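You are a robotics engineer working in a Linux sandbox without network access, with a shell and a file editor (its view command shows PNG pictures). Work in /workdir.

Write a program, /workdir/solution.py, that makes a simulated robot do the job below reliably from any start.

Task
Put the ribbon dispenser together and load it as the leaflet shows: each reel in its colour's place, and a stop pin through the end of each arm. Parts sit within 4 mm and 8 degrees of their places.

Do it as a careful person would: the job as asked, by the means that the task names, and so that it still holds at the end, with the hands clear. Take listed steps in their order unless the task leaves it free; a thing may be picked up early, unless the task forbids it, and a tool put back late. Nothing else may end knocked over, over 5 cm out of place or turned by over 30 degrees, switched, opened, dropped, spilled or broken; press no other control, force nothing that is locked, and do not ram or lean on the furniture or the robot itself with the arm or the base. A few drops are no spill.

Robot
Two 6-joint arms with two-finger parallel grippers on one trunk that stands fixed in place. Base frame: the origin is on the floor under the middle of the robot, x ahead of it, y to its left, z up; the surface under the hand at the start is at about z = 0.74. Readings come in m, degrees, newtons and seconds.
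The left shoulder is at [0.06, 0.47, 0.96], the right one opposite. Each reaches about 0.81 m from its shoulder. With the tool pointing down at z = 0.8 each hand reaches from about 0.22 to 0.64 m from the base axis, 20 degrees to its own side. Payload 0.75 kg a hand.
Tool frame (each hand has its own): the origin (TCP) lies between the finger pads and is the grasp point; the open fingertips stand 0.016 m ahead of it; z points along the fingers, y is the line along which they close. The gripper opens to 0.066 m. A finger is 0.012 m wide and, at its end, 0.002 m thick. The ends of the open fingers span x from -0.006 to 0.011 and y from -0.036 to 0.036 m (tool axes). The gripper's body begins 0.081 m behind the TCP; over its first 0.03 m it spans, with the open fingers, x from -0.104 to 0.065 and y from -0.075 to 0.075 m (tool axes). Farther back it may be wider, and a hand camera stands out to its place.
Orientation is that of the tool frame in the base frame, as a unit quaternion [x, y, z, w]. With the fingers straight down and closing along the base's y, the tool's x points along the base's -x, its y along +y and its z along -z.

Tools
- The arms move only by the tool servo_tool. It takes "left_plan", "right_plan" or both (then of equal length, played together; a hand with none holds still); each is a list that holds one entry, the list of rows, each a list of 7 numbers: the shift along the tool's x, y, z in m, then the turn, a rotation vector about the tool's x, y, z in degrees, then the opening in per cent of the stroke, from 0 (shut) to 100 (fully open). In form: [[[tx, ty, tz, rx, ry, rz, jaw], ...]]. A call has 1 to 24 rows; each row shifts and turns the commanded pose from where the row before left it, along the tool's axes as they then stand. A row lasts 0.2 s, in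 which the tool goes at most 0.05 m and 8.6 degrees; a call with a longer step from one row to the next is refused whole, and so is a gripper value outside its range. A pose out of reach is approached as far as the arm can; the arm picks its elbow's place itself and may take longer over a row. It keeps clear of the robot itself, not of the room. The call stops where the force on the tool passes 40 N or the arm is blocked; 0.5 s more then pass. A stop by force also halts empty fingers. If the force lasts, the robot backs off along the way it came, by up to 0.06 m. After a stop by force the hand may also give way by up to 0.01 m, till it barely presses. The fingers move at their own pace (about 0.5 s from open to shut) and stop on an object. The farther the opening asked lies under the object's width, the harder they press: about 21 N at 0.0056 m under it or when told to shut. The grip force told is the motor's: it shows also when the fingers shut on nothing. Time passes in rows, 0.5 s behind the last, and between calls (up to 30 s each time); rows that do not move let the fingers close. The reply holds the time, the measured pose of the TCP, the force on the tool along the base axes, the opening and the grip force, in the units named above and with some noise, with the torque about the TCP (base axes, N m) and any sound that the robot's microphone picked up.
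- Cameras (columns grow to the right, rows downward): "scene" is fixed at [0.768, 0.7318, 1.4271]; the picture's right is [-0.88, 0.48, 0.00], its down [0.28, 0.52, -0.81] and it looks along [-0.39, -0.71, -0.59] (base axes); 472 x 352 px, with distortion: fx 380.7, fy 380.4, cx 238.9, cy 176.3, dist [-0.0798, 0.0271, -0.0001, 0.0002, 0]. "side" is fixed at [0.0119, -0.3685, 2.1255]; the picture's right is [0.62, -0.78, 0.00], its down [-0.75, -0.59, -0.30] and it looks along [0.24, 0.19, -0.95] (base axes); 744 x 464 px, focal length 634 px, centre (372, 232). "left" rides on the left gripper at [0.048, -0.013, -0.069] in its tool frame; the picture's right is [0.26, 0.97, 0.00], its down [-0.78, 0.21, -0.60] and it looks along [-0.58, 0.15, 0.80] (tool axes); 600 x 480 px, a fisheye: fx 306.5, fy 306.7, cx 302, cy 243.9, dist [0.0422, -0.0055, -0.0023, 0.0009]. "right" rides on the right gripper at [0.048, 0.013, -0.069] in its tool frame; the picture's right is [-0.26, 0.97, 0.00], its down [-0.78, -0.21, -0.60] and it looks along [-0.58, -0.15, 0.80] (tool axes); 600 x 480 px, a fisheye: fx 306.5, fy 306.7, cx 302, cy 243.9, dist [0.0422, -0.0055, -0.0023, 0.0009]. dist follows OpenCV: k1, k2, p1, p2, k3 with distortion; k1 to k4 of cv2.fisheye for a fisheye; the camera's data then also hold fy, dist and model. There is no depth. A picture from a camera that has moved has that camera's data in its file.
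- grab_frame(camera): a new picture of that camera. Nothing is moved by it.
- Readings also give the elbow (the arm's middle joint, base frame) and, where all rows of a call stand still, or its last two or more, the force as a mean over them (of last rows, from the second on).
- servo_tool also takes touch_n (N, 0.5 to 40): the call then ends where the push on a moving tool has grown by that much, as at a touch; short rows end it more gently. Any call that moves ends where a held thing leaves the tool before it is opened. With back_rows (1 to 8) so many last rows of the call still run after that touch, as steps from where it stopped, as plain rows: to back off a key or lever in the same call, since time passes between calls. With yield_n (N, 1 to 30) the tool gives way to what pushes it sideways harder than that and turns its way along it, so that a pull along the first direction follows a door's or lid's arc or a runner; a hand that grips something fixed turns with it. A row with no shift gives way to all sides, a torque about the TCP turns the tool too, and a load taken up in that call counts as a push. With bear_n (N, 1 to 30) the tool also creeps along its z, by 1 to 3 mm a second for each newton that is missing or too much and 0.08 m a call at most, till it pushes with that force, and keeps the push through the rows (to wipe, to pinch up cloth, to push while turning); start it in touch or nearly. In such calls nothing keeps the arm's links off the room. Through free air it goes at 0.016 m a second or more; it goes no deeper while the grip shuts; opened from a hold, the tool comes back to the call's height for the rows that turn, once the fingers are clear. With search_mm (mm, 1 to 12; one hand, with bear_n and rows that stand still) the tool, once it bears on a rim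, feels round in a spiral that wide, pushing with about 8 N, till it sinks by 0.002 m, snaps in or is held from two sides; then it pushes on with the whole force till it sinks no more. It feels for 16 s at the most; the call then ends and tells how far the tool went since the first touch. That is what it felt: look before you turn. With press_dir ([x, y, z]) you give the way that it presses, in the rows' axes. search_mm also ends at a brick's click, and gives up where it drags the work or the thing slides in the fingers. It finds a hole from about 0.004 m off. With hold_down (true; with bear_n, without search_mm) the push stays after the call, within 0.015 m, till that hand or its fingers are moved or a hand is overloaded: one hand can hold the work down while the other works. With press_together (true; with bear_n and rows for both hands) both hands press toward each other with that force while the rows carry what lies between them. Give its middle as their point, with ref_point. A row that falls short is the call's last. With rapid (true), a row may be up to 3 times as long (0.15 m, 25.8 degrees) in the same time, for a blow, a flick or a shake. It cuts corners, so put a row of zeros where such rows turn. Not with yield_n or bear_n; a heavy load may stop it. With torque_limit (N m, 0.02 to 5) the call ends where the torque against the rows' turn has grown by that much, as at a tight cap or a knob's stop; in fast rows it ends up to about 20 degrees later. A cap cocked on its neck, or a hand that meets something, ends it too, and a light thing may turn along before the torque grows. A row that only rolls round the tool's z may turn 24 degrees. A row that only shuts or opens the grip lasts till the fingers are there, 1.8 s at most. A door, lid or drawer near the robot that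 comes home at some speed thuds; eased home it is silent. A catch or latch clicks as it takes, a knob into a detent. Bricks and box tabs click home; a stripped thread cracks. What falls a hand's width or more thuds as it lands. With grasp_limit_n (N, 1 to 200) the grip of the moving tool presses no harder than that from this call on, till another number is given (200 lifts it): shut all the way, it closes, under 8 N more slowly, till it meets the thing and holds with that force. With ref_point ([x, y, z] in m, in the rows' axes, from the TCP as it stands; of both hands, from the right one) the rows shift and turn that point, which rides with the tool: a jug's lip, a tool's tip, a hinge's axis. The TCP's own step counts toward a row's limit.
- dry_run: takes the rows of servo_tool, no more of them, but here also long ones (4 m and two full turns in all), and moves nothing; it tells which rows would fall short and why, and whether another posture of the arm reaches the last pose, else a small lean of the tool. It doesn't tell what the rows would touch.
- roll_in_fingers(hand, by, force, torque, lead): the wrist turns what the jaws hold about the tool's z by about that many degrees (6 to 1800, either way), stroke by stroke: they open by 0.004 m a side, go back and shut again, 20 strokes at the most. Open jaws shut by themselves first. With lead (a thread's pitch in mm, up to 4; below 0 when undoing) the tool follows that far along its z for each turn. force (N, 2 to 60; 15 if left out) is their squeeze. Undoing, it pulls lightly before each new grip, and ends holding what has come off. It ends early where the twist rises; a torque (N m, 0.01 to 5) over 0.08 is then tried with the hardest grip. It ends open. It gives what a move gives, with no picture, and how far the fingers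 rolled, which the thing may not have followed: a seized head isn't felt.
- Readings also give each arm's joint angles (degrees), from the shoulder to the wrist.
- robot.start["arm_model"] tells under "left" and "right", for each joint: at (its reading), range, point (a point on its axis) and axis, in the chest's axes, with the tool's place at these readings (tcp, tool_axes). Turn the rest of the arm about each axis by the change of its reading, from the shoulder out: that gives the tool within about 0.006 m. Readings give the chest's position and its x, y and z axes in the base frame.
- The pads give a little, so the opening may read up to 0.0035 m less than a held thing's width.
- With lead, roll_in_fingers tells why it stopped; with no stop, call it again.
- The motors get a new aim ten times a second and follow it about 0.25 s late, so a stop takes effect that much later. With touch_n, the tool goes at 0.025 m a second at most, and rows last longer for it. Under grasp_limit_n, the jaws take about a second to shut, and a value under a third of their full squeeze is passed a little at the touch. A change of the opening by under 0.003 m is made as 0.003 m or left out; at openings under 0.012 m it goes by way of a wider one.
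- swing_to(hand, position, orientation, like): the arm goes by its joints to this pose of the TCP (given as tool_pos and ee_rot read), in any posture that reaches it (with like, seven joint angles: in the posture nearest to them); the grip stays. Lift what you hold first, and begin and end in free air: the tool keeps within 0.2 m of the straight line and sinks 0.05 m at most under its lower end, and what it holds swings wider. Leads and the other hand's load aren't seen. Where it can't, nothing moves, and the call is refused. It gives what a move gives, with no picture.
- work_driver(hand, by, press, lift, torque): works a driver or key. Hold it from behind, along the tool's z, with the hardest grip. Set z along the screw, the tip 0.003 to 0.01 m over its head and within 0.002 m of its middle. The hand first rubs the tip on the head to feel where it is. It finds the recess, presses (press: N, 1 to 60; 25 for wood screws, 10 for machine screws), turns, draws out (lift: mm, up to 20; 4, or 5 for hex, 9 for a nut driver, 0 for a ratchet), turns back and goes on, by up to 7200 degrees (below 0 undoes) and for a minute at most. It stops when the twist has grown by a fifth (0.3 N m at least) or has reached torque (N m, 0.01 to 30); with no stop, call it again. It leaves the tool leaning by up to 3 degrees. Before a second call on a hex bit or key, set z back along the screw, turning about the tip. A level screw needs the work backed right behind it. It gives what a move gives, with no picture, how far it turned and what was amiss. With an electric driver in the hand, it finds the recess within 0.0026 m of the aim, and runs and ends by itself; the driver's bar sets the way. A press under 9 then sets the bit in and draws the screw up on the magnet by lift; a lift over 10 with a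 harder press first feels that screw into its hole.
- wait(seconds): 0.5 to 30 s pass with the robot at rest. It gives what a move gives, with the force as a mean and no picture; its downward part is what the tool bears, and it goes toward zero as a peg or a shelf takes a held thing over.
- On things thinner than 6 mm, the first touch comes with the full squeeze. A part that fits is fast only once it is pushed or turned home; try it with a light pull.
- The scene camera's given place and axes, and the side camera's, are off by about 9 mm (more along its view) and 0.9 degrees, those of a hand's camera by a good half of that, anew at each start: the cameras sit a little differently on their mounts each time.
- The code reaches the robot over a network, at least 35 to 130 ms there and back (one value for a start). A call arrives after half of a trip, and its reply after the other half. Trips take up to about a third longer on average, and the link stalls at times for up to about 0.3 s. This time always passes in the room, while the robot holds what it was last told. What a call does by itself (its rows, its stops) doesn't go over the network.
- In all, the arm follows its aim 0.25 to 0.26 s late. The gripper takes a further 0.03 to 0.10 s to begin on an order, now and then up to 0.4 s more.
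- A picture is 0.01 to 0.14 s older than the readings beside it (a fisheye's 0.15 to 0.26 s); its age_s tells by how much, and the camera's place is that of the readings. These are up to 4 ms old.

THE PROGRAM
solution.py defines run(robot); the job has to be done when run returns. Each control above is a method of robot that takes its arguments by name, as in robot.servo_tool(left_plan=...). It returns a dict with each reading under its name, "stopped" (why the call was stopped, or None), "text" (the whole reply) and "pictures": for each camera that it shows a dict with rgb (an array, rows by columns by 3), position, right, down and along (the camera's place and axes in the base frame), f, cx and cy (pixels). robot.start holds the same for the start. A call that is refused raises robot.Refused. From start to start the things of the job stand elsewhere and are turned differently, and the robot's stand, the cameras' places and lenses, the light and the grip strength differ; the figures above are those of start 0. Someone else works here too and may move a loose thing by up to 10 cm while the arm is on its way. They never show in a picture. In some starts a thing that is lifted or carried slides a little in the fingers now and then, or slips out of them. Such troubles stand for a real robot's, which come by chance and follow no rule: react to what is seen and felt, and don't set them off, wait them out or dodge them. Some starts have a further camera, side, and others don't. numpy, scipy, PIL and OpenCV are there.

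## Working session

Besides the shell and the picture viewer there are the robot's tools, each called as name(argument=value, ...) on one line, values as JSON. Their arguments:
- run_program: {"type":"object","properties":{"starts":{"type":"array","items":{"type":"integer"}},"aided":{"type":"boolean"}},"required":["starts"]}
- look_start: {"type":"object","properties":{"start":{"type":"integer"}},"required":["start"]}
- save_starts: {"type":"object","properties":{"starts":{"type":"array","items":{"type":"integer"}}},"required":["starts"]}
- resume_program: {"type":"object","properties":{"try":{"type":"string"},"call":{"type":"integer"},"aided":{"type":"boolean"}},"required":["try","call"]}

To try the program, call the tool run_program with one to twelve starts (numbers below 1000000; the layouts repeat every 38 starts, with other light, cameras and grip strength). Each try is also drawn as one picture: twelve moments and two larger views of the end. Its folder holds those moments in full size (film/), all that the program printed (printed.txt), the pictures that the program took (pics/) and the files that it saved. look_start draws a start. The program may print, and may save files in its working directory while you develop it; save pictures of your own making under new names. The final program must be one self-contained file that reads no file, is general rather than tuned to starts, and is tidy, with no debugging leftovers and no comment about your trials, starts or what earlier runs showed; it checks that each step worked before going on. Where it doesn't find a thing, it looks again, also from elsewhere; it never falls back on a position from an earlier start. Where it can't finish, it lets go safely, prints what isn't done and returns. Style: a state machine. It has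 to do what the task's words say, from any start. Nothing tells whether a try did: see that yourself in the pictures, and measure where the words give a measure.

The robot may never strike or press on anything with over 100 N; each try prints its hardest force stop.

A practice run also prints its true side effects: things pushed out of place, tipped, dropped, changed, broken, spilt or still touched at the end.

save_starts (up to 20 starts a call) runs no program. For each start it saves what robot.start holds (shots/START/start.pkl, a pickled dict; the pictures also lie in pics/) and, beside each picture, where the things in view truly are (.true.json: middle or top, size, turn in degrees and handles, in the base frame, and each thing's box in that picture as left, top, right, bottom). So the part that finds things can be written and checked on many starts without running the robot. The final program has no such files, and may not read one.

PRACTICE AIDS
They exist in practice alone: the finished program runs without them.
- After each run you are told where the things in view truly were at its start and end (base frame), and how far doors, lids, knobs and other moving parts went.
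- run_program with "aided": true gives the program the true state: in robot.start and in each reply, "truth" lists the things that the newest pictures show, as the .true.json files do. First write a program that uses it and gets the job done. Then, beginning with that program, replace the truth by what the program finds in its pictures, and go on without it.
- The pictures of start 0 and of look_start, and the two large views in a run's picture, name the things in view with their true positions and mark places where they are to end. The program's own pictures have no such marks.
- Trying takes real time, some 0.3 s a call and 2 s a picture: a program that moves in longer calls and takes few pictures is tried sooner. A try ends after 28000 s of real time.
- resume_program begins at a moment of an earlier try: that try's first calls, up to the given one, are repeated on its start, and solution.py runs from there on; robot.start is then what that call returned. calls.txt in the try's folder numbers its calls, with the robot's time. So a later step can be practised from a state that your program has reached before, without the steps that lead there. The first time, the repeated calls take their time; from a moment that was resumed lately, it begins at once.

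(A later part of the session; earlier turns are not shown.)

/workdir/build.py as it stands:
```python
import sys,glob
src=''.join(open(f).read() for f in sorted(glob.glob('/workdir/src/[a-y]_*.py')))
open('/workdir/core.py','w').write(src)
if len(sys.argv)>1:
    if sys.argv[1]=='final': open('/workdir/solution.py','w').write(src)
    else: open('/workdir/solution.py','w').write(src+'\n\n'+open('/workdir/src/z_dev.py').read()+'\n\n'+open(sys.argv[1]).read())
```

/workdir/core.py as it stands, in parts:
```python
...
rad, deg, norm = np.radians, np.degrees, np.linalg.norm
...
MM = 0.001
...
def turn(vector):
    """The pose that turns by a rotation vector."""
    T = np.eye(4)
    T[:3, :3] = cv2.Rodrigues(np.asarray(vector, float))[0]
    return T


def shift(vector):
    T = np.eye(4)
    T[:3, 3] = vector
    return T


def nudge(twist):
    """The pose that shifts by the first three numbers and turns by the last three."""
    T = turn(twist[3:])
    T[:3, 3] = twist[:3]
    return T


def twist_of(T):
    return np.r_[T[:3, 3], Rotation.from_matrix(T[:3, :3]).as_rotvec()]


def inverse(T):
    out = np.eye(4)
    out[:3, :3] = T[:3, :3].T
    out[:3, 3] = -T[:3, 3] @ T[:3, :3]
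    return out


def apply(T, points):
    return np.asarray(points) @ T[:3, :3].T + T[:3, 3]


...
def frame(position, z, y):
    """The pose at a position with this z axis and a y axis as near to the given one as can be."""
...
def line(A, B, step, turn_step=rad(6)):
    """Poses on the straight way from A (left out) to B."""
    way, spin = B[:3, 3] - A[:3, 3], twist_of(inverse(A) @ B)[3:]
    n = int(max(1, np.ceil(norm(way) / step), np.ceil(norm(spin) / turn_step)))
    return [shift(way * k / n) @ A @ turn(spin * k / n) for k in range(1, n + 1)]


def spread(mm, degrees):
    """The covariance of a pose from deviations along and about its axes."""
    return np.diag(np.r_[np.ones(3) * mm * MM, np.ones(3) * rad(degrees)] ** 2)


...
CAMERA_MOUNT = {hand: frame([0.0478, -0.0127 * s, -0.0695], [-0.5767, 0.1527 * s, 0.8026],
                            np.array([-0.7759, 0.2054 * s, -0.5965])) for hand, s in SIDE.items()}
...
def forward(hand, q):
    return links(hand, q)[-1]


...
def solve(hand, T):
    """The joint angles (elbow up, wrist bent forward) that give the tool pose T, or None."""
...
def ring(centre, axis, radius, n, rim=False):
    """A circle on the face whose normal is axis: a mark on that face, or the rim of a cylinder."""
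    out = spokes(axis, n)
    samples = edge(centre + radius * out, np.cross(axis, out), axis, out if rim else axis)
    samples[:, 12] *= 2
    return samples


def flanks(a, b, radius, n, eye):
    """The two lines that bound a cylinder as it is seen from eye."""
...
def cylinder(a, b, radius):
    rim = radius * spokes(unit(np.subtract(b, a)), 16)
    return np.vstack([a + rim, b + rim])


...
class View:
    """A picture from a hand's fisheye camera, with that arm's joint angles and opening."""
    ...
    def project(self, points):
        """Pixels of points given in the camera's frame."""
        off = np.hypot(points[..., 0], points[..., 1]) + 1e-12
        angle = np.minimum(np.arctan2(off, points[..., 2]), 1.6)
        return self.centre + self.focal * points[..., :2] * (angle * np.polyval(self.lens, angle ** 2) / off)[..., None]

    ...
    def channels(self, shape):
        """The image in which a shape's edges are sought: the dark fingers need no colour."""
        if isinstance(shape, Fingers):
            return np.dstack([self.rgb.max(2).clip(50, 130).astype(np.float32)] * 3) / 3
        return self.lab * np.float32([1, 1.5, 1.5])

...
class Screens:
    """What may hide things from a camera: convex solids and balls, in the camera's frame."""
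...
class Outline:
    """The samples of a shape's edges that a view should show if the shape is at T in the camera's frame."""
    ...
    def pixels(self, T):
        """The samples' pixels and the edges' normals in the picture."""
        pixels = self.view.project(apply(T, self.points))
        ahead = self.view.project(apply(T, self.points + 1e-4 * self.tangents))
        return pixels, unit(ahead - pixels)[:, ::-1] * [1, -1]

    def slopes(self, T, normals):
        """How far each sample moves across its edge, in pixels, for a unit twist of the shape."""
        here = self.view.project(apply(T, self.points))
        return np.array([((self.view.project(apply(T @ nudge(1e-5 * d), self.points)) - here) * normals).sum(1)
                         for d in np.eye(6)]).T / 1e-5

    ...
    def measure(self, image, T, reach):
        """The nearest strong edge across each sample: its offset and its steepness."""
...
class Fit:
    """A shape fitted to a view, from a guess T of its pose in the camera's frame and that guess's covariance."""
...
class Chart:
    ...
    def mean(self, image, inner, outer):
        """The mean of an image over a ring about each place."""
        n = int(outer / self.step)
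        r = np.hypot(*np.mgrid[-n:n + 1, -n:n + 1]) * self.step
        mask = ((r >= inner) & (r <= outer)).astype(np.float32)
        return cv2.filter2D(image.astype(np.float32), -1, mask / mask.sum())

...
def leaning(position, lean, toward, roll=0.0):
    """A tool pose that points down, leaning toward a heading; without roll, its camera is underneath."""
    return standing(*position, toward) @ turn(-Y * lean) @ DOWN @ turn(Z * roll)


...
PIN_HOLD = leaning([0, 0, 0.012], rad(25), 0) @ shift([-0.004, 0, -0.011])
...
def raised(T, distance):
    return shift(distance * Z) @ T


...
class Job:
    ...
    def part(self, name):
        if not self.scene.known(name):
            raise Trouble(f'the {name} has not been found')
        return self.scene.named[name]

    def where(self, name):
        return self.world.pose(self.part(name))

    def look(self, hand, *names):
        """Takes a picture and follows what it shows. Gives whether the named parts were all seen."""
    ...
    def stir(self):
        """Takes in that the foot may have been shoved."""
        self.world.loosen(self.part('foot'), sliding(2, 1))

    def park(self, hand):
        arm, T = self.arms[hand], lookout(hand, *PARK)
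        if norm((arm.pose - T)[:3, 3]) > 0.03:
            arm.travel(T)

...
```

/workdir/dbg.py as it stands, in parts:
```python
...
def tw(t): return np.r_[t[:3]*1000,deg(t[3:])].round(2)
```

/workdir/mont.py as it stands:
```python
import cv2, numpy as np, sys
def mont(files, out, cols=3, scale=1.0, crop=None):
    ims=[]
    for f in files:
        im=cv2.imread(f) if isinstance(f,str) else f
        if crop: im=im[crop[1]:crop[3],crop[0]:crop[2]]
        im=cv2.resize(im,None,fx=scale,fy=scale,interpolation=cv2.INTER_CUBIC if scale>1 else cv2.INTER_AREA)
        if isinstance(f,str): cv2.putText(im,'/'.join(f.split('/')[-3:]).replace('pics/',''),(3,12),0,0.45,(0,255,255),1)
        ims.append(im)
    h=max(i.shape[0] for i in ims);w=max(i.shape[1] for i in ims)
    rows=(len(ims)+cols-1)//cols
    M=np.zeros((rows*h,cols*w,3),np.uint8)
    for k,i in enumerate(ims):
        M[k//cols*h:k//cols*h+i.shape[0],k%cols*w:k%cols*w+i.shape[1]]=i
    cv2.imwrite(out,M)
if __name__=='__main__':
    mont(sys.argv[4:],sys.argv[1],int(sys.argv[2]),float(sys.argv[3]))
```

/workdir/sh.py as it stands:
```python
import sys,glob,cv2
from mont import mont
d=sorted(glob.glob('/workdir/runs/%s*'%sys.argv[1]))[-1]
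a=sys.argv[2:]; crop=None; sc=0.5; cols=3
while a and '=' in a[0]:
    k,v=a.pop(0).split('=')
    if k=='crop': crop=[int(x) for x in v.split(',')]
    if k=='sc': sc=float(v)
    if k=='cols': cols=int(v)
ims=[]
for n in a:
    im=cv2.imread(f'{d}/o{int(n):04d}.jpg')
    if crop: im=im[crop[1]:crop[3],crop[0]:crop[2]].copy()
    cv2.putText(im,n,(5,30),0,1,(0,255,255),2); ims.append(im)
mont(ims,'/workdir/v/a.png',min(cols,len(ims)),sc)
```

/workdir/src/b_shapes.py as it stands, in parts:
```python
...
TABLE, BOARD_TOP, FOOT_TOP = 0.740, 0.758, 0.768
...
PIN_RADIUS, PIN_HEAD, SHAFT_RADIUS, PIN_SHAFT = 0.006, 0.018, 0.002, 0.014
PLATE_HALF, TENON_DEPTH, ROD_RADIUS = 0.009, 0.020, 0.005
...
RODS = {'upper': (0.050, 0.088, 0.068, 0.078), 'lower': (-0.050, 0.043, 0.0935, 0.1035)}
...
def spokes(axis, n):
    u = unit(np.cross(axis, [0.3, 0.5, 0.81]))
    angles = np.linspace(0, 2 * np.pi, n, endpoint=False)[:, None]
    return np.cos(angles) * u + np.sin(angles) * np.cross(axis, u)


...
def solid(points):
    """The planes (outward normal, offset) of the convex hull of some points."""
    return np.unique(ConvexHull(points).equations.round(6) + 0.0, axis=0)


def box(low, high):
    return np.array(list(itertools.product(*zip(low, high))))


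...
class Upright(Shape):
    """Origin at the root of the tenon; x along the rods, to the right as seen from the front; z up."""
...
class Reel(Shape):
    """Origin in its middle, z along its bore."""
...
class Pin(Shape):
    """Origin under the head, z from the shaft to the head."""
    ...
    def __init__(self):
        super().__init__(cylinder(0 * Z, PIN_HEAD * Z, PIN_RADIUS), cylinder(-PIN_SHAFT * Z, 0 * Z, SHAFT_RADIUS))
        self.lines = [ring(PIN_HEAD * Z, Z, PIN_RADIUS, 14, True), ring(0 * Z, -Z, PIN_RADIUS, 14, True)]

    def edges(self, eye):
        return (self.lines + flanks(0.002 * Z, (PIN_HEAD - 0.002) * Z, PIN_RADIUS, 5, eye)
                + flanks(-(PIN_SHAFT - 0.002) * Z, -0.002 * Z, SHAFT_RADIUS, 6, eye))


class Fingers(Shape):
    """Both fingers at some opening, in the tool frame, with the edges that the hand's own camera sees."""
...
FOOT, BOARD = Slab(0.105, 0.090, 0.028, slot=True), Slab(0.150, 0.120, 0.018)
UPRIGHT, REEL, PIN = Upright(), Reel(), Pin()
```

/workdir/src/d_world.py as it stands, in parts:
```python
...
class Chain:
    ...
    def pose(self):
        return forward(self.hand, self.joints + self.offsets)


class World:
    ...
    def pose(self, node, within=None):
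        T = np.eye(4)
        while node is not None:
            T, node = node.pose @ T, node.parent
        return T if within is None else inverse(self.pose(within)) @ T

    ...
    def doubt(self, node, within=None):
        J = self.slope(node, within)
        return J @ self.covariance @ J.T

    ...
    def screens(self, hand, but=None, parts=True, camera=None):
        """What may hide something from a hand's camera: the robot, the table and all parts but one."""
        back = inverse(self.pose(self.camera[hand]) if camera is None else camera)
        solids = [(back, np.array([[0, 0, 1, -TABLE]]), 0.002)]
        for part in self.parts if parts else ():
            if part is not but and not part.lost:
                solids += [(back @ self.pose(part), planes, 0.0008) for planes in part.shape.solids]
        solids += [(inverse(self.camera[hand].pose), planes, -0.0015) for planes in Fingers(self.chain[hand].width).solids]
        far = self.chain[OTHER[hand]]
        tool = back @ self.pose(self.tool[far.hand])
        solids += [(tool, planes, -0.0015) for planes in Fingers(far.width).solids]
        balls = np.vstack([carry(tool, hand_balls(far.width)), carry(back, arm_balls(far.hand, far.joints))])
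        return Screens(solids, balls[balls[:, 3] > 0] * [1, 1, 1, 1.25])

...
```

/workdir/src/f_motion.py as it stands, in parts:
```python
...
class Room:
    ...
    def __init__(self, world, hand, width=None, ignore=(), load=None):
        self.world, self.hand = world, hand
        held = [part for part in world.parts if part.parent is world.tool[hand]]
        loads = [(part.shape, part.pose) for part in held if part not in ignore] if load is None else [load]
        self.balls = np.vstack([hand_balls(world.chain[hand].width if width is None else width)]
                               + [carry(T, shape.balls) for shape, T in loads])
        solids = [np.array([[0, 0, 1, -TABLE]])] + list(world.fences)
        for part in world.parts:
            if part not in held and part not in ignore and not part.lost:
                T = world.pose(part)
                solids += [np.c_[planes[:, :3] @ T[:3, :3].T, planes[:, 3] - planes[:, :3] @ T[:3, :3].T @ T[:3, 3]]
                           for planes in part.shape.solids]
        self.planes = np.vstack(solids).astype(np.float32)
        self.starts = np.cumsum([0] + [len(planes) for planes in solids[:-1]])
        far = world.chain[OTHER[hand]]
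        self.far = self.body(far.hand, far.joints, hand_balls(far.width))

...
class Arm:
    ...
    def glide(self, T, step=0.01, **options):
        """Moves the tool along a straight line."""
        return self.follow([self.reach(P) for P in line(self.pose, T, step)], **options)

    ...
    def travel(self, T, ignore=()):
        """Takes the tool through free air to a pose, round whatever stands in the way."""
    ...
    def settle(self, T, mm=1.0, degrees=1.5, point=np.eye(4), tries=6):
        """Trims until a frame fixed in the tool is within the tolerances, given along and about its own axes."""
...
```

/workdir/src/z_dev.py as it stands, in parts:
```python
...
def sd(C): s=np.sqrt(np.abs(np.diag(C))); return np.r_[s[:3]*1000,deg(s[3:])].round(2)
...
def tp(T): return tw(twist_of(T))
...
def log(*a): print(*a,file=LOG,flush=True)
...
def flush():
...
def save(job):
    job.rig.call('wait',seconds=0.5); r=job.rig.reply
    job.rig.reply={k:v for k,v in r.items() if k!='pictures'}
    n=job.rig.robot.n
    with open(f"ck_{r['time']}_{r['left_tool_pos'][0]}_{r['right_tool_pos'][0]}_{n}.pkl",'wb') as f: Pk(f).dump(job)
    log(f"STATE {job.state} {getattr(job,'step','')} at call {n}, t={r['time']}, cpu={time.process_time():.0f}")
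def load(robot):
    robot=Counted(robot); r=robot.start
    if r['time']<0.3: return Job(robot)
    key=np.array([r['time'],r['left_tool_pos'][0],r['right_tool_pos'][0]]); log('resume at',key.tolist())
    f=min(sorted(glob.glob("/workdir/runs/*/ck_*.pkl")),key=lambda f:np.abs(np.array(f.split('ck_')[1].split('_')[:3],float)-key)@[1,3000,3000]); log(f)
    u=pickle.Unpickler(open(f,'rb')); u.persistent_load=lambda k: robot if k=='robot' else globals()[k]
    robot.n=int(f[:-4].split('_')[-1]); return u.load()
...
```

View /workdir/v/a.png

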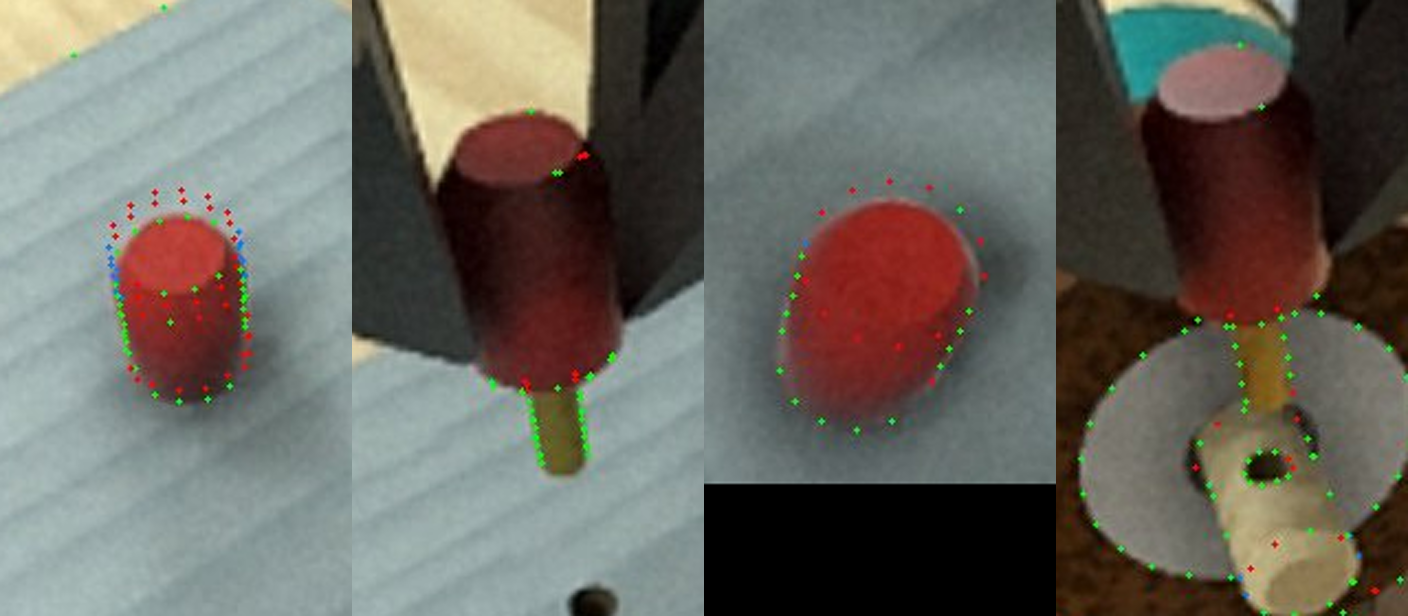

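```bash
cd /workdir && cat dbg.py | head -60; cat runs/020_start18/pics/292_right.json; python3 - <<'E'
import json,glob
t=json.load(open(glob.glob('/workdir/shots/18/pics/*side*.true.json')[0] if glob.glob('/workdir/shots/18/pics/*side*.true.json') else glob.glob('/workdir/shots/18/pics/*scene*.true.json')[0]))
for x in (t if isinstance(t,list) else t.get('things',t)):
    print(str(x)[:260])
E
```

```text
import core,cv2,numpy as np
from core import *
from mont import mont
FITS=[]
_init=core.Fit.__init__
def _rec(self,view,shape,T,*a,**k):
    _init(self,view,shape,T,*a,**k); self.T=T; self.view=view; self.shape=shape; FITS.append(self)
core.Fit.__init__=_rec
def drawfits(view,fits,sc=1.5,flip=True):
    im=cv2.resize(view.rgb[...,::-1],None,fx=sc,fy=sc,interpolation=cv2.INTER_CUBIC)
    for f in fits:
        if not hasattr(f,'outline'): continue
        uv,_=f.outline.pixels(f.T@nudge(f.twist))
        for p,m,c in zip(uv,f.met,f.outline.clear):
            cv2.circle(im,tuple(((p+0.5)*sc-0.5).round().astype(int)),1,(0,255,0) if m and c else (0,0,255) if c else (255,128,0),-1)
    return np.ascontiguousarray(im[::-1,::-1]) if flip else im
rjoints=read_joints
def sd(C): s=np.sqrt(np.diag(C)); return np.r_[s[:3]*1000,deg(s[3:])].round(2)
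def tw(t): return np.r_[t[:3]*1000,deg(t[3:])].round(2)
{"position": [0.4877, -0.2756, 0.8576], "right": [-0.8266, 0.555, 0.0935], "down": [0.3399, 0.3597, 0.8689], "along": [0.4486, 0.7501, -0.486], "f": 306.5, "cx": 302.0, "cy": 243.9, "fy": 306.7, "dist": [0.0422, -0.0055, -0.0023, 0.0009], "model": "fisheye", "age_s": 0.216}{'name': 'dispenser foot', 'centre': [0.444, 0.004, 0.754], 'size': [0.21, 0.18, 0.028], 'yaw': 179.0, 'tilt': 0, 'foot_top_z': [0.74, 0.768], 'box': [286, 193, 420, 283]}
{'name': 'dispenser upright', 'centre': [0.499, 0.347, 0.81], 'size': [0.208, 0.144, 0.132], 'yaw': -86.0, 'tilt': 0, 'foot_top_z': [0.744, 0.876], 'box': [318, 302, 449, 420]}
{'name': 'ribbon reel', 'centre': [0.383, 0.425, 0.77], 'size': [0.053, 0.053, 0.025], 'yaw': -86.0, 'tilt': 0, 'foot_top_z': [0.758, 0.783], 'box': [457, 387, 501, 433]}
{'name': 'ribbon reel', 'centre': [0.299, -0.362, 0.77], 'size': [0.053, 0.053, 0.025], 'yaw': -92.0, 'tilt': 0, 'foot_top_z': [0.758, 0.783], 'box': [358, 113, 382, 134]}
{'name': 'ribbon reel', 'centre': [0.292, 0.33, 0.77], 'size': [0.053, 0.053, 0.025], 'yaw': 30.0, 'tilt': 0, 'foot_top_z': [0.758, 0.783], 'box': [489, 322, 529, 361]}
{'name': 'ribbon reel', 'centre': [0.383, -0.365, 0.77], 'size': [0.053, 0.053, 0.025], 'yaw': -92.0, 'tilt': 0, 'foot_top_z': [0.758, 0.783], 'box': [323, 118, 347, 138]}
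{'name': 'ribbon reel', 'centre': [0.312, 0.247, 0.77], 'size': [0.053, 0.053, 0.025], 'yaw': -86.0, 'tilt': 0, 'foot_top_z': [0.758, 0.783], 'box': [454, 287, 491, 323]}
{'name': 'ribbon reel', 'centre': [0.306, -0.19, 0.77], 'size': [0.053, 0.053, 0.025], 'yaw': -92.0, 'tilt': 0, 'foot_top_z': [0.758, 0.783], 'box': [377, 150, 403, 173]}
{'name': 'ribbon reel', 'centre': [0.299, 0.418, 0.77], 'size': [0.053, 0.053, 0.025], 'yaw': -86.0, 'tilt': 0, 'foot_top_z': [0.758, 0.783], 'box': [512, 368, 556, 413]}
{'name': 'ribbon reel', 'centre': [0.396, 0.253, 0.77], 'size': [0.053, 0.053, 0.025], 'yaw': -86.0, 'tilt': 0, 'foot_top_z': [0.758, 0.783], 'box': [405, 301, 442, 338]}
{'name': 'ribbon reel', 'centre': [0.46, -0.298, 0.77], 'size': [0.053, 0.053, 0.025], 'yaw': 72.0, 'tilt': 0, 'foot_top_z': [0.758, 0.783], 'box': [295, 136, 321, 158]}
{'name': 'ribbon reel', 'centre': [0.39, -0.194, 0.77], 'size': [0.053, 0.053, 0.025], 'yaw': -92.0, 'tilt': 0, 'foot_top_z': [0.758, 0.783], 'box': [338, 155, 364, 179]}
{'name': 'stop pin', 'centre': [0.528, -0.21, 0.761], 'size': [0.012, 0.012, 0.032], 'yaw': -92.0, 'tilt': 0, 'foot_top_z': [0.744, 0.777], 'box': [281, 169, 287, 180]}
{'name': 'stop pin', 'centre': [0.526, -0.26, 0.761], 'size': [0.012, 0.012, 0.032], 'yaw': -92.0, 'tilt': 0, 'foot_top_z': [0.744, 0.777], 'box': [278, 157, 284, 167]}
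{'name': 'stop pin', 'centre': [0.525, -0.31, 0.761], 'size': [0.012, 0.012, 0.032], 'yaw': -92.0, 'tilt': 0, 'foot_top_z': [0.744, 0.777], 'box': [275, 145, 281, 155]}
{'name': 'stop pin', 'centre': [0.523, -0.36, 0.761], 'size': [0.012, 0.012, 0.032], 'yaw': -92.0, 'tilt': 0, 'foot_top_z': [0.744, 0.777], 'box': [272, 134, 278, 144]}
```

```bash
cd /workdir && python3 build.py && cat > t20.py <<'E'
from dbg import *
import json
from scipy.optimize import least_squares
def view(n,d='runs/020_start18'):
    p=json.load(open(f'{d}/pics/{n}_right.json')); p['rgb']=cv2.imread(f'{d}/pics/{n}_right.png')[...,::-1].copy()
    return View(p,'right',np.zeros(6),0.0108)
class P(Shape):
    round=True
    def __init__(s,rt,ht,hs,rs,L,ct=0.0004):
        s.p=(rt,ht,hs,rs,L,ct)
        super().__init__(np.vstack([cylinder(0*Z,hs*Z,0.006),cylinder(hs*Z,ht*Z,rt)]),cylinder(-L*Z,0*Z,rs))
    def edges(s,eye):
        rt,ht,hs,rs,L,ct=s.p
        return [ring(ht*Z,Z,rt,24),ring(0*Z,-Z,0.006,40,True),ring(-L*Z,-Z,rs,24,True)]+flanks(0.002*Z,(hs-0.001)*Z,0.006,10,eye)+flanks(-(L-0.002)*Z,-0.004*Z,rs,8,eye)
ims=[]
for n in (292,299,296):
    v=view(n)
    T0=inverse(CAMERA_MOUNT['right'])@inverse(PIN_HOLD)@nudge(np.r_[0.0014,0,0.0024,0,rad(2),0])
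    sh=P(0.0048,0.018,0.0165,0.002,0.014)
    f=Fit(v,sh,T0,spread(2,2),Screens([],[]),np.random.default_rng(0))
    x=np.zeros(5+5); p0=np.array(sh.p[:5]); T=f.pose
    for it in range(8):
        sh=P(*p0); o=Outline(v,sh,T,Screens([],[]))
        nrm,off,st=o.measure(v.channels(sh),T,2.5); base=o.pixels(T)[0]
        # numeric slopes for shape params
        eye=inverse(T)[:3,3]; allp=np.vstack(sh.edges(eye))[:,:3]
        idx=[np.argmin(norm(allp-p,axis=1)) for p in o.points]
        J=[o.slopes(T,nrm)[:,:5]]
        for k in range(5):
            q=p0.copy(); q[k]+=1e-5; pts=np.vstack(P(*q).edges(eye))[idx,:3]
            J.append((((v.project(apply(T,pts))-base)*nrm).sum(1)/1e-5)[:,None])
        J=np.hstack(J); w=np.clip((st-0.7)/3,0,1)/(1+(off/0.7)**2)
        H=J.T@(J*w[:,None])/0.3**2+np.diag(1/np.r_[[0.003]*3,[rad(3)]*2,[0.002]*5]**2)
        d=np.linalg.solve(H,J.T@(w*off)/0.3**2); T=T@nudge(np.r_[d[:5],0]); p0+=d[5:]
    print(n,(p0*1000).round(2),(np.sqrt(np.diag(np.linalg.inv(H)))[5:]*1000).round(2),tw(twist_of(PIN_HOLD@CAMERA_MOUNT['right']@T)))
    sc=7; im=cv2.resize(v.rgb[...,::-1],None,fx=sc,fy=sc,interpolation=cv2.INTER_CUBIC); uv=o.pixels(T)[0]
    for p in uv: cv2.circle(im,tuple(((p+0.5)*sc-0.5).round().astype(int)),1,(0,255,0),-1)
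    c=(uv.mean(0)*sc).astype(int); ims.append(im[c[1]-350:c[1]+350,c[0]-200:c[0]+200][::-1,::-1].copy())
mont(ims,'v/a.png',3,1)
E
python3 t20.py
```

```text
292 [ 4.58 18.22 16.51  1.95 14.  ] [0.05 0.15 2.   0.03 0.22] [ 5.25 -1.55 -4.28 -1.22 -0.21  0.03]
299 [ 4.46 17.93 16.51  1.88 13.99] [0.04 0.15 2.   0.03 0.22] [ 3.8  -1.31 -2.96 -1.19 -0.52  0.03]
296 [ 4.55 18.18 16.51  2.04 13.76] [0.05 0.15 2.   0.03 0.22] [ 4.44 -1.45 -3.63 -1.27 -0.39  0.02]
```

View /workdir/v/a.png

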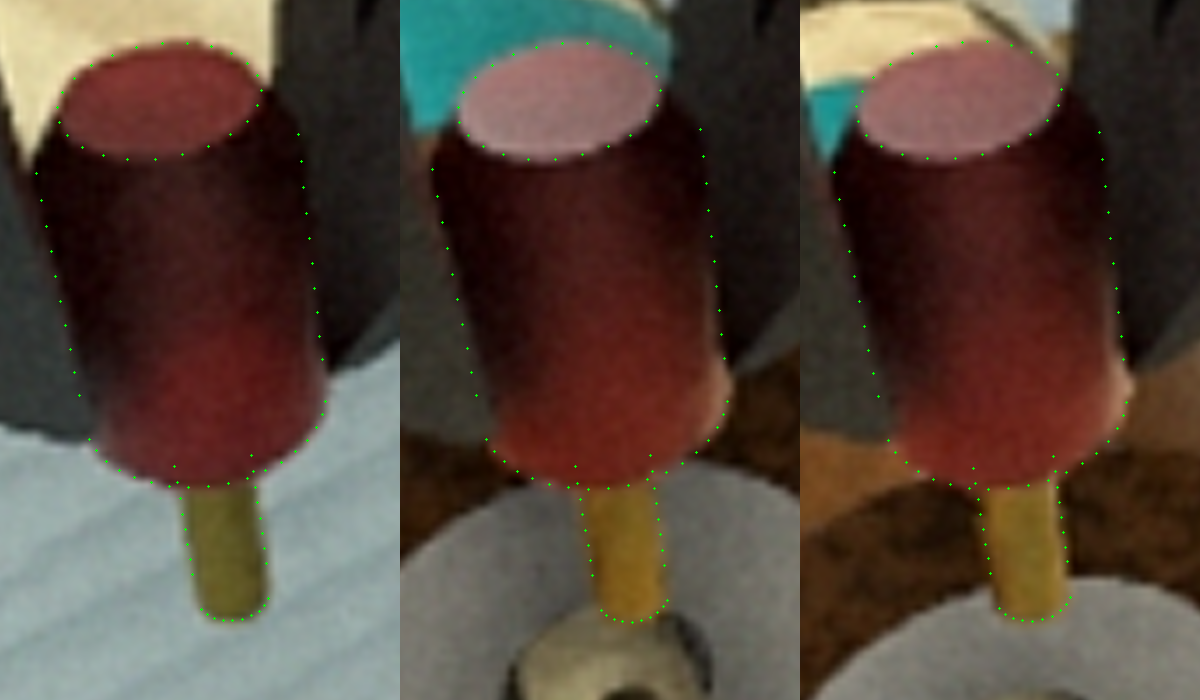

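```bash
cd /workdir && tail -12 runs/020_start18/calls.txt | cut -c1-260; python3 - <<'E'
import cv2
from mont import mont
import glob
a=cv2.imread(glob.glob('/workdir/shots/18/pics/*scene.png')[0]); b=glob.glob('/workdir/runs/020_start18/film/*'); print(sorted(b))
ims=[cv2.resize(a,None,fx=1.5,fy=1.5)]+[cv2.imread(sorted(b)[-1])]
print([i.shape for i in ims])
ims[1]=cv2.resize(ims[1],(ims[0].shape[1],ims[0].shape[0]))
mont(ims,'/workdir/v/a.png',2,1)
E
```

```text
250 408.9 s servo_tool
251 410.0 s wait
252 410.1 s grab_frame
253 412.2 s servo_tool
254 413.3 s wait
255 413.5 s grab_frame
256 419.7 s servo_tool
257 423.5 s servo_tool
258 424.4 s swing_to
259 425.6 s servo_tool
260 426.4 s swing_to
261 427.4 s servo_tool
['/workdir/runs/020_start18/film/00_137s.png', '/workdir/runs/020_start18/film/01_153s.png', '/workdir/runs/020_start18/film/02_172s.png', '/workdir/runs/020_start18/film/03_193s.png', '/workdir/runs/020_start18/film/04_214s.png', '/workdir/runs/020_start18/film/05_239s.png', '/workdir/runs/020_start18/film/06_251s.png', '/workdir/runs/020_start18/film/07_281s.png', '/workdir/runs/020_start18/film/08_317s.png', '/workdir/runs/020_start18/film/09_352s.png', '/workdir/runs/020_start18/film/10_394s.png', '/workdir/runs/020_start18/film/11_428s.png']
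[(528, 708, 3), (400, 640, 3)]
```

View /workdir/v/a.png

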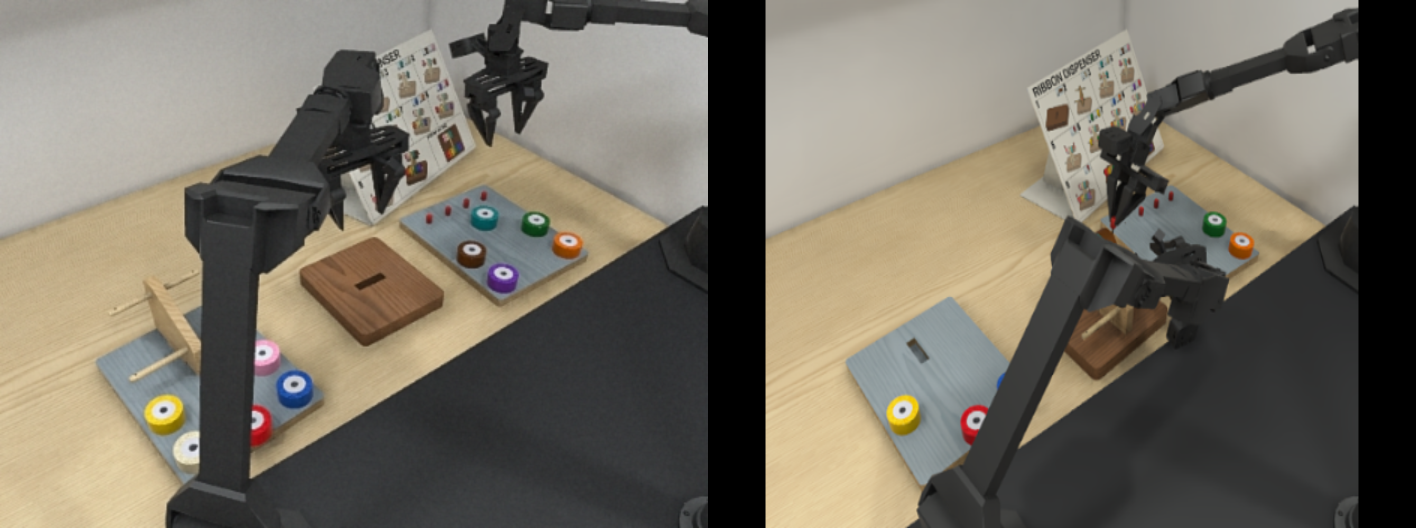

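```bash
cd /workdir && cat > exp.py <<'E'
def run(robot):
    job=load(robot); W=job.world
    job.park('right'); arm=job.arms['left']
    for lean in (0,40):
      for y in (0.0,0.15,0.3):
        for z in (0.82,0.92,1.05):
            A=leaning([0.36,y,z],rad(lean),0); B=leaning([0.0,y,z],rad(lean),0)
            poses=[forward('left',arm.command),A]+line(A,B,0.02)
            steps=[twist_of(inverse(a)@b) for a,b in zip(poses,poses[1:])]
            rows=[[*s[:3].tolist(),*deg(s[3:]).tolist(),100] for s in steps]
            r=robot.dry_run(left_plan=[rows]); log(lean,y,z,r['text'][:330].replace('\n',' '))
E
python3 build.py exp.py
```

```text
(no output)
```

run_program(starts=[18])

```text
start 18: the program ran to its end; ended at 7 s after 20 calls; force stops 0; side effects: none; picture: runs/021_start18/film.png
truly, at the start (base frame, m): dispenser foot middle [0.444, 0.004, 0.754], turned 179.0 degrees; dispenser upright middle [0.499, 0.347, 0.81], turned -86.0 degrees; ribbon reel middle [0.383, 0.425, 0.77], turned -86.0 degrees; ribbon reel middle [0.299, -0.362, 0.77], turned -92.0 degrees; ribbon reel middle [0.292, 0.33, 0.77], turned 30.0 degrees; ribbon reel middle [0.383, -0.365, 0.77], turned -92.0 degrees; ribbon reel middle [0.312, 0.247, 0.77], turned -86.0 degrees; ribbon reel middle [0.306, -0.19, 0.77], turned -92.0 degrees; ribbon reel middle [0.299, 0.418, 0.77], turned -86.0 degrees; ribbon reel middle [0.396, 0.253, 0.77], turned -86.0 degrees; ribbon reel middle [0.46, -0.298, 0.77], turned 72.0 degrees; ribbon reel middle [0.39, -0.194, 0.77], turned -92.0 degrees; stop pin middle [0.528, -0.21, 0.761], turned -92.0 degrees; stop pin middle [0.526, -0.26, 0.761], turned -92.0 degrees; stop pin middle [0.525, -0.31, 0.761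], turned -92.0 degrees; stop pin middle [0.523, -0.36, 0.761], turned -92.0 degrees
truly, at the end (base frame, m): dispenser foot middle [0.444, 0.004, 0.754], turned 179.0 degrees; dispenser upright middle [0.499, 0.347, 0.81], turned -86.0 degrees; ribbon reel middle [0.383, 0.425, 0.77], turned -86.0 degrees; ribbon reel middle [0.299, -0.362, 0.77], turned -92.0 degrees; ribbon reel middle [0.292, 0.33, 0.77], turned 30.0 degrees; ribbon reel middle [0.383, -0.365, 0.77], turned -92.0 degrees; ribbon reel middle [0.312, 0.247, 0.77], turned -86.0 degrees; ribbon reel middle [0.306, -0.19, 0.77], turned -92.0 degrees; ribbon reel middle [0.299, 0.418, 0.77], turned -86.0 degrees; ribbon reel middle [0.396, 0.253, 0.77], turned -86.0 degrees; ribbon reel middle [0.46, -0.298, 0.77], turned 72.0 degrees; ribbon reel middle [0.39, -0.194, 0.77], turned -92.0 degrees; stop pin middle [0.528, -0.21, 0.761], turned -92.0 degrees; stop pin middle [0.526, -0.26, 0.761], turned -92.0 degrees; stop pin middle [0.525, -0.31, 0.761], turned -92.0 degrees; stop pin middle [0.523, -0.36, 0.761], turned -92.0 degrees
```

```bash
cd /workdir && grep -v '^   \[' runs/021_start18/log.txt | cut -c1-360; tail -3 runs/021_start18/printed.txt
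```

```text
0 0.0 0.82 left hand would fall short: row 10, 11, 12, 13, 14, 15, 16, 17, 18, 19 (row 10: the arm would meet the robot's body; short by 0.007 m and 0.0 degrees; no clear posture reaches the last pose from here)
0 0.0 0.92 every row is in reach
0 0.0 1.05 left hand would fall short: row 1, 2, 3 (row 1: the arm is stretched; short by 0.027 m and 0.0 degrees; another posture of the arm reaches the last pose)
0 0.15 0.82 left hand would fall short: row 10, 11, 12, 13, 14, 15, 16, 17, 18, 19 (row 10: the arm would meet the robot's body; short by 0.009 m and 0.0 degrees; no clear posture reaches the last pose from here)
0 0.15 0.92 every row is in reach
0 0.15 1.05 every row is in reach
0 0.3 0.82 left hand would fall short: row 10, 11, 12, 13, 14, 15, 16, 17, 18, 19 (row 10: the arm would meet the robot's body; short by 0.009 m and 0.0 degrees; no clear posture reaches the last pose from here)
0 0.3 0.92 every row is in reach
0 0.3 1.05 every row is in reach
40 0.0 0.82 left hand would fall short: row 10, 11, 12, 13, 14, 15, 16, 17, 18, 19 (row 10: the arm would meet the robot's body; short by 0.021 m and 0.0 degrees; no clear posture reaches the last pose from here)
40 0.0 0.92 every row is in reach
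40 0.0 1.05 every row is in reach
40 0.15 0.82 left hand would fall short: row 9, 10, 11, 12, 13, 14, 15, 16, 17, 18, 19 (row 9: the arm would meet the robot's body; short by 0.005 m and 0.0 degrees; no clear posture reaches the last pose from here)
40 0.15 0.92 every row is in reach
40 0.15 1.05 every row is in reach
40 0.3 0.82 left hand would fall short: row 9, 10, 11, 12, 13, 14, 15, 16, 17, 18, 19 (row 9: the arm would meet the robot's body; short by 0.009 m and 0.0 degrees; no clear posture reaches the last pose from here)
40 0.3 0.92 every row is in reach
40 0.3 1.05 every row is in reach
```

```bash
cd /workdir && python3 - <<'E'
import re
def sub(f,a,b):
    s=open(f).read(); assert s.count(a)==1,(f,a,s.count(a)); open(f,'w').write(s.replace(a,b))
sub('src/b_shapes.py','''        super().__init__(cylinder(0 * Z, PIN_HEAD * Z, PIN_RADIUS), cylinder(-PIN_SHAFT * Z, 0 * Z, SHAFT_RADIUS))
        self.lines = [ring(PIN_HEAD * Z, Z, PIN_RADIUS, 14, True), ring(0 * Z, -Z, PIN_RADIUS, 14, True)]

    def edges(self, eye):
        return (self.lines + flanks(0.002 * Z, (PIN_HEAD - 0.002) * Z, PIN_RADIUS, 5, eye)
                + flanks(-(PIN_SHAFT - 0.002) * Z, -0.002 * Z, SHAFT_RADIUS, 6, eye))
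''','''        head = np.vstack([cylinder(0 * Z, (PIN_HEAD - 0.0015) * Z, PIN_RADIUS), PIN_HEAD * Z + 0.0045 * spokes(Z, 16)])
        super().__init__(head, cylinder(-PIN_SHAFT * Z, 0 * Z, SHAFT_RADIUS))
        self.lines = [ring(PIN_HEAD * Z, Z, 0.0045, 16), ring(0 * Z, -Z, PIN_RADIUS, 20, True),
                      ring(-PIN_SHAFT * Z, -Z, SHAFT_RADIUS, 12, True)]

    def edges(self, eye):
        return (self.lines + flanks(0.001 * Z, (PIN_HEAD - 0.003) * Z, PIN_RADIUS, 6, eye)
                + flanks(-(PIN_SHAFT - 0.002) * Z, -0.002 * Z, SHAFT_RADIUS, 6, eye))
''')
sub('src/d_world.py','''        solids += [(inverse(self.camera[hand].pose), planes, -0.0015) for planes in Fingers(self.chain[hand].width).solids]
''','''        shrink = 0.0005 if but is not None and but.parent is self.tool[hand] else -0.0015
        solids += [(inverse(self.camera[hand].pose), planes, shrink) for planes in Fingers(self.chain[hand].width).solids]
''')
sub('src/f_motion.py','''solids = [np.array([[0, 0, 1, -TABLE]])] + list(world.fences)''','''solids = [np.array([[0, 0, 1, -TABLE]]), TRUNK] + world.fences''')
sub('src/b_shapes.py','''UPRIGHT, REEL, PIN = Upright(), Reel(), Pin()
''','''UPRIGHT, REEL, PIN = Upright(), Reel(), Pin()
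TRUNK = solid(box([-0.3, -0.7, 0], [0.18, 0.7, 0.84]))
''')
E
cat > exp.py <<'E'
def run(robot):
    job=load(robot)
    self=job; W=job.world; arm=job.arms['right']; pin=job.part('second pin'); y,z,hole,end=RODS['upper']
    mouth=frame([hole,y,z+ROD_RADIUS],Z,Y); tip=shift(-PIN_SHAFT*Z)
    def at(mm,tilt=0): return job.where('upright')@mouth@shift(np.array(mm)*MM)@turn(Y*rad(tilt))@turn(Z*np.pi)@inverse(pin.pose@tip)
    def see(t,h='right'):
        job.look(h,'second pin','upright'); T=inverse(mouth)@W.pose(pin,job.part('upright'))@tip@turn(Z*np.pi)
        log('==',t,tp(T)[:5],sd(W.doubt(pin,job.part('upright')))[:3],'hand',tp(PIN_HOLD@pin.pose)[:5],'U',tp(job.where('upright'))[[0,1,5]]); return T[2,3]*1000
    def bear(T,f):
        arm.bear(T,(job.where('upright')@mouth)[:3,:3]@f,(pin.pose@tip)[:3,3]); job.stir()
    job.look('right','second pin'); job.park('left')
    arm.travel(at([5,0,25],15)); see('high'); 
    for k in range(3):
        arm.glide(at([-2,0,5],15)); see('hover')
        arm.glide(at([-2,0,2.5],15),step=0.002); arm.settle(at([-2,0,2.5],15),mm=[1.0,0.5,1],degrees=[1.5,2,5],point=pin.pose@tip); see('near')
        bear(at([-2,0,0],15),[0,0,-2]); see('touch')
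        bear(at([0,0,-1],15),[1,0,-2]); see('slid')
        bear(at([0,0,-3],0),[0.5,0,-3]); d=see('straight')
        if d<-1.5: break
        arm.glide(raised(arm.pose,0.006),step=0.002,free=False)
    job.state='x'; save(job)
    bear(at([0,0,-8],0),[0,0,-3]); see('in')
    bear(at([0,0,-14],0),[0,0,-3]); see('in')
    bear(at([0,0,-14],0),[0,0,-10]); see('pushed')
    flush()
E
python3 build.py exp.py
```

```text
(no output)
```

resume_program(try="020_start18", call=249)

```text
start 18: the program ran to its end; ended at 454 s after 36 calls; force stops 0; side effects: rr pin0 is still touched; picture: runs/022_start18/film.png
truly, at the start (base frame, m): dispenser foot middle [0.444, 0.004, 0.754], turned 179.0 degrees; dispenser upright middle [0.499, 0.347, 0.81], turned -86.0 degrees; ribbon reel middle [0.383, 0.425, 0.77], turned -86.0 degrees; ribbon reel middle [0.299, -0.362, 0.77], turned -92.0 degrees; ribbon reel middle [0.292, 0.33, 0.77], turned 30.0 degrees; ribbon reel middle [0.383, -0.365, 0.77], turned -92.0 degrees; ribbon reel middle [0.312, 0.247, 0.77], turned -86.0 degrees; ribbon reel middle [0.306, -0.19, 0.77], turned -92.0 degrees; ribbon reel middle [0.299, 0.418, 0.77], turned -86.0 degrees; ribbon reel middle [0.396, 0.253, 0.77], turned -86.0 degrees; ribbon reel middle [0.46, -0.298, 0.77], turned 72.0 degrees; ribbon reel middle [0.39, -0.194, 0.77], turned -92.0 degrees; stop pin middle [0.528, -0.21, 0.761], turned -92.0 degrees; stop pin middle [0.526, -0.26, 0.761], turned -92.0 degrees; stop pin middle [0.525, -0.31, 0.761], turned -92.0 degrees; stop pin middle [0.523, -0.36, 0.761], turned -92.0 degrees
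truly, at the end (base frame, m): dispenser foot middle [0.348, 0.004, 0.754], turned 94.0 degrees; dispenser upright middle [0.348, 0.002, 0.814], turned -86.0 degrees; ribbon reel middle [0.383, 0.425, 0.77], turned -86.0 degrees; ribbon reel middle [0.298, -0.363, 0.77], turned -92.0 degrees; ribbon reel middle [0.292, 0.33, 0.77], turned 30.0 degrees; ribbon reel middle [0.382, -0.366, 0.77], turned -92.0 degrees; ribbon reel middle [0.312, 0.247, 0.77], turned -86.0 degrees; ribbon reel middle [0.305, -0.191, 0.77], turned -92.0 degrees; ribbon reel middle [0.397, 0.026, 0.856], turned -176.0 degrees; ribbon reel middle [0.395, 0.051, 0.857], turned -176.0 degrees; ribbon reel middle [0.4, -0.017, 0.855], turned -7.0 degrees; ribbon reel middle [0.401, -0.042, 0.854], turned 3.0 degrees; stop pin middle [0.41, -0.069, 0.86], turned -68.0 degrees; stop pin middle [0.525, -0.26, 0.761], turned -92.0 degrees; stop pin middle [0.523, -0.31, 0.761], turned -92.0 degrees; stop pin middle [0.522, -0.36, 0.761], turned -92.0 degrees
```

```bash
cd /workdir && cat runs/022_start18/log.txt | cut -c1-200 | grep -v '^PARTS\|^offsets'
```

```text
resume at [405.6, 0.3831, 0.5244]
/workdir/runs/020_start18/ck_405.6_0.3829_0.5244_249.pkl
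  view 251 r second pin:0.94/23/19 right board:1.00/4/0 foot:1.00/5/3 fourth pin:0.77/19/2
   [252] 412.5 servo l n=24  p=[0.2766, 0.3374, 1.0263] F=[3.9, -1.1, 1.1] w=0.066  
   [253] 414.7 servo l n=8  p=[0.2527, 0.4219, 1.0515] F=[3.3, -0.3, 2.0] w=0.066  
   [254] 417.3 servo r n=10  p=[0.4083, -0.0756, 0.9166] F=[4.8, 3.2, -0.6] w=0.0108  
== high [ 5.88 -0.62 22.79 -0.48 14.8 ] [0.38 0.24 0.31] hand [ 2.06 -0.31  1.98 -0.93 -0.26] U [344.94   4.07 -84.73]
  view 256 r second pin:0.91/23/3 upright:0.84/35/1 upright:0.80/35/0 upright:0.80/35/0 foot:0.94/7/0 brown:0.91/27/3 teal:0.77/6/1
   [257] 420.3 servo r n=2  p=[0.4077, -0.068, 0.9022] F=[1.4, 1.0, 2.7] w=0.0108  
== hover [-1.75  0.29  7.64  0.23 15.44] [0.42 0.23 0.38] hand [ 1.96 -0.34  2.05 -0.82 -0.82] U [344.85   4.02 -84.73]
  view 259 r second pin:0.85/23/1 second pin:0.88/23/0 second pin:0.90/23/0 upright:0.82/33/2 upright:0.82/33/1 upright:0.82/33/1 foot:0.76/7/0 brown:0.76/22/1
   [260] 423.3 servo r n=3  p=[0.4088, -0.0673, 0.8988] F=[-3.4, -3.6, 1.2] w=0.0108  
   [261] 424.4 servo r n=2  p=[0.4079, -0.067, 0.8984] F=[-3.4, -2.2, 0.9] w=0.0108  
    trim [-0.87  1.7  -2.05  0.44  0.32 -0.2 ] -> [-1.1   0.6  -1.61  0.16  0.29 -0.13]
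   [262] 425.4 servo r n=2  p=[0.4065, -0.0671, 0.8963] F=[-3.6, -3.7, 0.3] w=0.0108  
    trim [-1.1   0.6  -1.61  0.16  0.29 -0.13] -> [-0.37 -1.46  0.44 -0.93  0.05  0.77]
   [263] 426.4 servo r n=2  p=[0.407, -0.0669, 0.8963] F=[-3.0, -2.4, 0.3] w=0.0108  
    trim [-0.37 -1.46  0.44 -0.93  0.05  0.77] -> [-0.52 -0.55  0.48 -0.24  0.04 -0.28]
   [264] 427.4 servo r n=2  p=[0.4071, -0.0673, 0.8959] F=[-2.8, -2.7, 1.3] w=0.0108  
    trim [-0.52 -0.55  0.48 -0.24  0.04 -0.28] -> [ 0.04 -0.22  0.73  0.43 -0.04 -1.93]
== near [-2.31 -0.25  1.67  0.39 14.78] [0.39 0.22 0.35] hand [ 1.92 -0.28  2.04 -0.47 -0.66] U [344.87   3.97 -84.75]
  view 266 r second pin:0.90/23/1 second pin:0.92/23/0 second pin:0.90/23/0 upright:0.83/33/1 upright:0.84/33/0 upright:0.84/33/0 foot:0.87/6/0 brown:0.83/19/0
   [267] 430.9 servo r n=5  p=[0.4077, -0.0675, 0.8939] F=[2.6, 1.5, 2.2] w=0.0108  
== touch [-3.01 -0.05  0.08 -0.08 15.04] [0.33 0.2  0.29] hand [ 1.89 -0.28  2.05 -0.48 -0.57] U [345.27   2.92 -84.61]
  view 269 r second pin:0.90/23/0 second pin:0.90/23/0 second pin:0.90/23/0 upright:0.73/33/9 upright:0.71/33/8 upright:0.70/33/8 foot:0.69/6/1 brown:0.83/19/4
   [270] 434.8 servo r n=5  p=[0.4095, -0.0729, 0.8925] F=[1.1, 2.5, 0.9] w=0.0108  
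== slid [ 2.95  1.05 -1.01 -0.34 15.79] [2.16 2.41 0.73] hand [ 1.56 -0.17  2.5  -0.38 -1.26] U [345.27   2.92 -84.61]
  view 272 r second pin:0.86/20/0 second pin:0.92/21/0 second pin:0.92/22/0 upright:0.54/33/8 upright:0.51/33/6 upright:0.52/33/4 foot:0.64/7/0 brown:0.72/19/2
   [273] 441.0 servo r n=16  p=[0.413, -0.0649, 0.893] F=[-2.5, -3.4, 1.3] w=0.0108  
== straight [ 2.76  6.2  -4.29 -0.16 -0.67] [0.43 0.28 0.36] hand [ 1.6  -0.18  2.36 -0.34 -0.82] U [345.54   0.44 -85.62]
  view 275 r second pin:0.92/22/1 upright:0.61/32/5 upright:0.61/32/5 upright:0.61/32/4 foot:0.61/8/1 brown:0.56/11/2
STATE x 5 at call 276, t=443.9, cpu=5
   [277] 445.5 servo r n=5  p=[0.4114, -0.0675, 0.8842] F=[9.3, 4.9, 0.4] w=0.0108  
== in [  5.56   6.91 -12.63  -0.31  -0.17] [0.31 0.19 0.28] hand [ 1.51 -0.19  2.44 -0.44 -0.91] U [342.76   1.08 -85.89]
  view 279 r second pin:0.95/20/0 upright:0.65/27/14 upright:0.68/27/13 upright:0.68/27/12 foot:0.81/8/0 brown:0.74/6/2
   [280] 448.9 servo r n=5  p=[0.411, -0.0682, 0.8822] F=[7.8, 3.5, 3.3] w=0.0108  
== in [  5.77   7.05 -14.25  -0.03  -0.04] [0.29 0.19 0.25] hand [ 1.44 -0.19  2.49 -0.52 -0.94] U [342.57   0.78 -85.87]
  view 282 r second pin:0.81/24/0 second pin:0.81/24/0 second pin:0.81/24/0 upright:0.68/29/7 upright:0.69/29/7 upright:0.68/29/7 foot:0.75/6/0 brown:0.93/6/2
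   [283] 452.6 servo r n=5  p=[0.4105, -0.0694, 0.8809] F=[5.8, 1.3, 4.5] w=0.0108  
== pushed [  7.07   5.54 -15.37  -0.1    0.05] [2.26 2.4  0.27] hand [ 1.41 -0.2   2.52 -0.57 -0.94] U [342.57   0.78 -85.87]
  view 285 r second pin:0.91/21/0 upright:0.43/29/8 upright:0.44/29/7 upright:0.40/29/1 foot:0.65/9/1 brown:0.92/5/1
```

```bash
cd /workdir && python3 sh.py 022 cols=3 sc=1.0 crop=400,430,860,860 266 269 272 275 279 285
```

```text
(no output)
```

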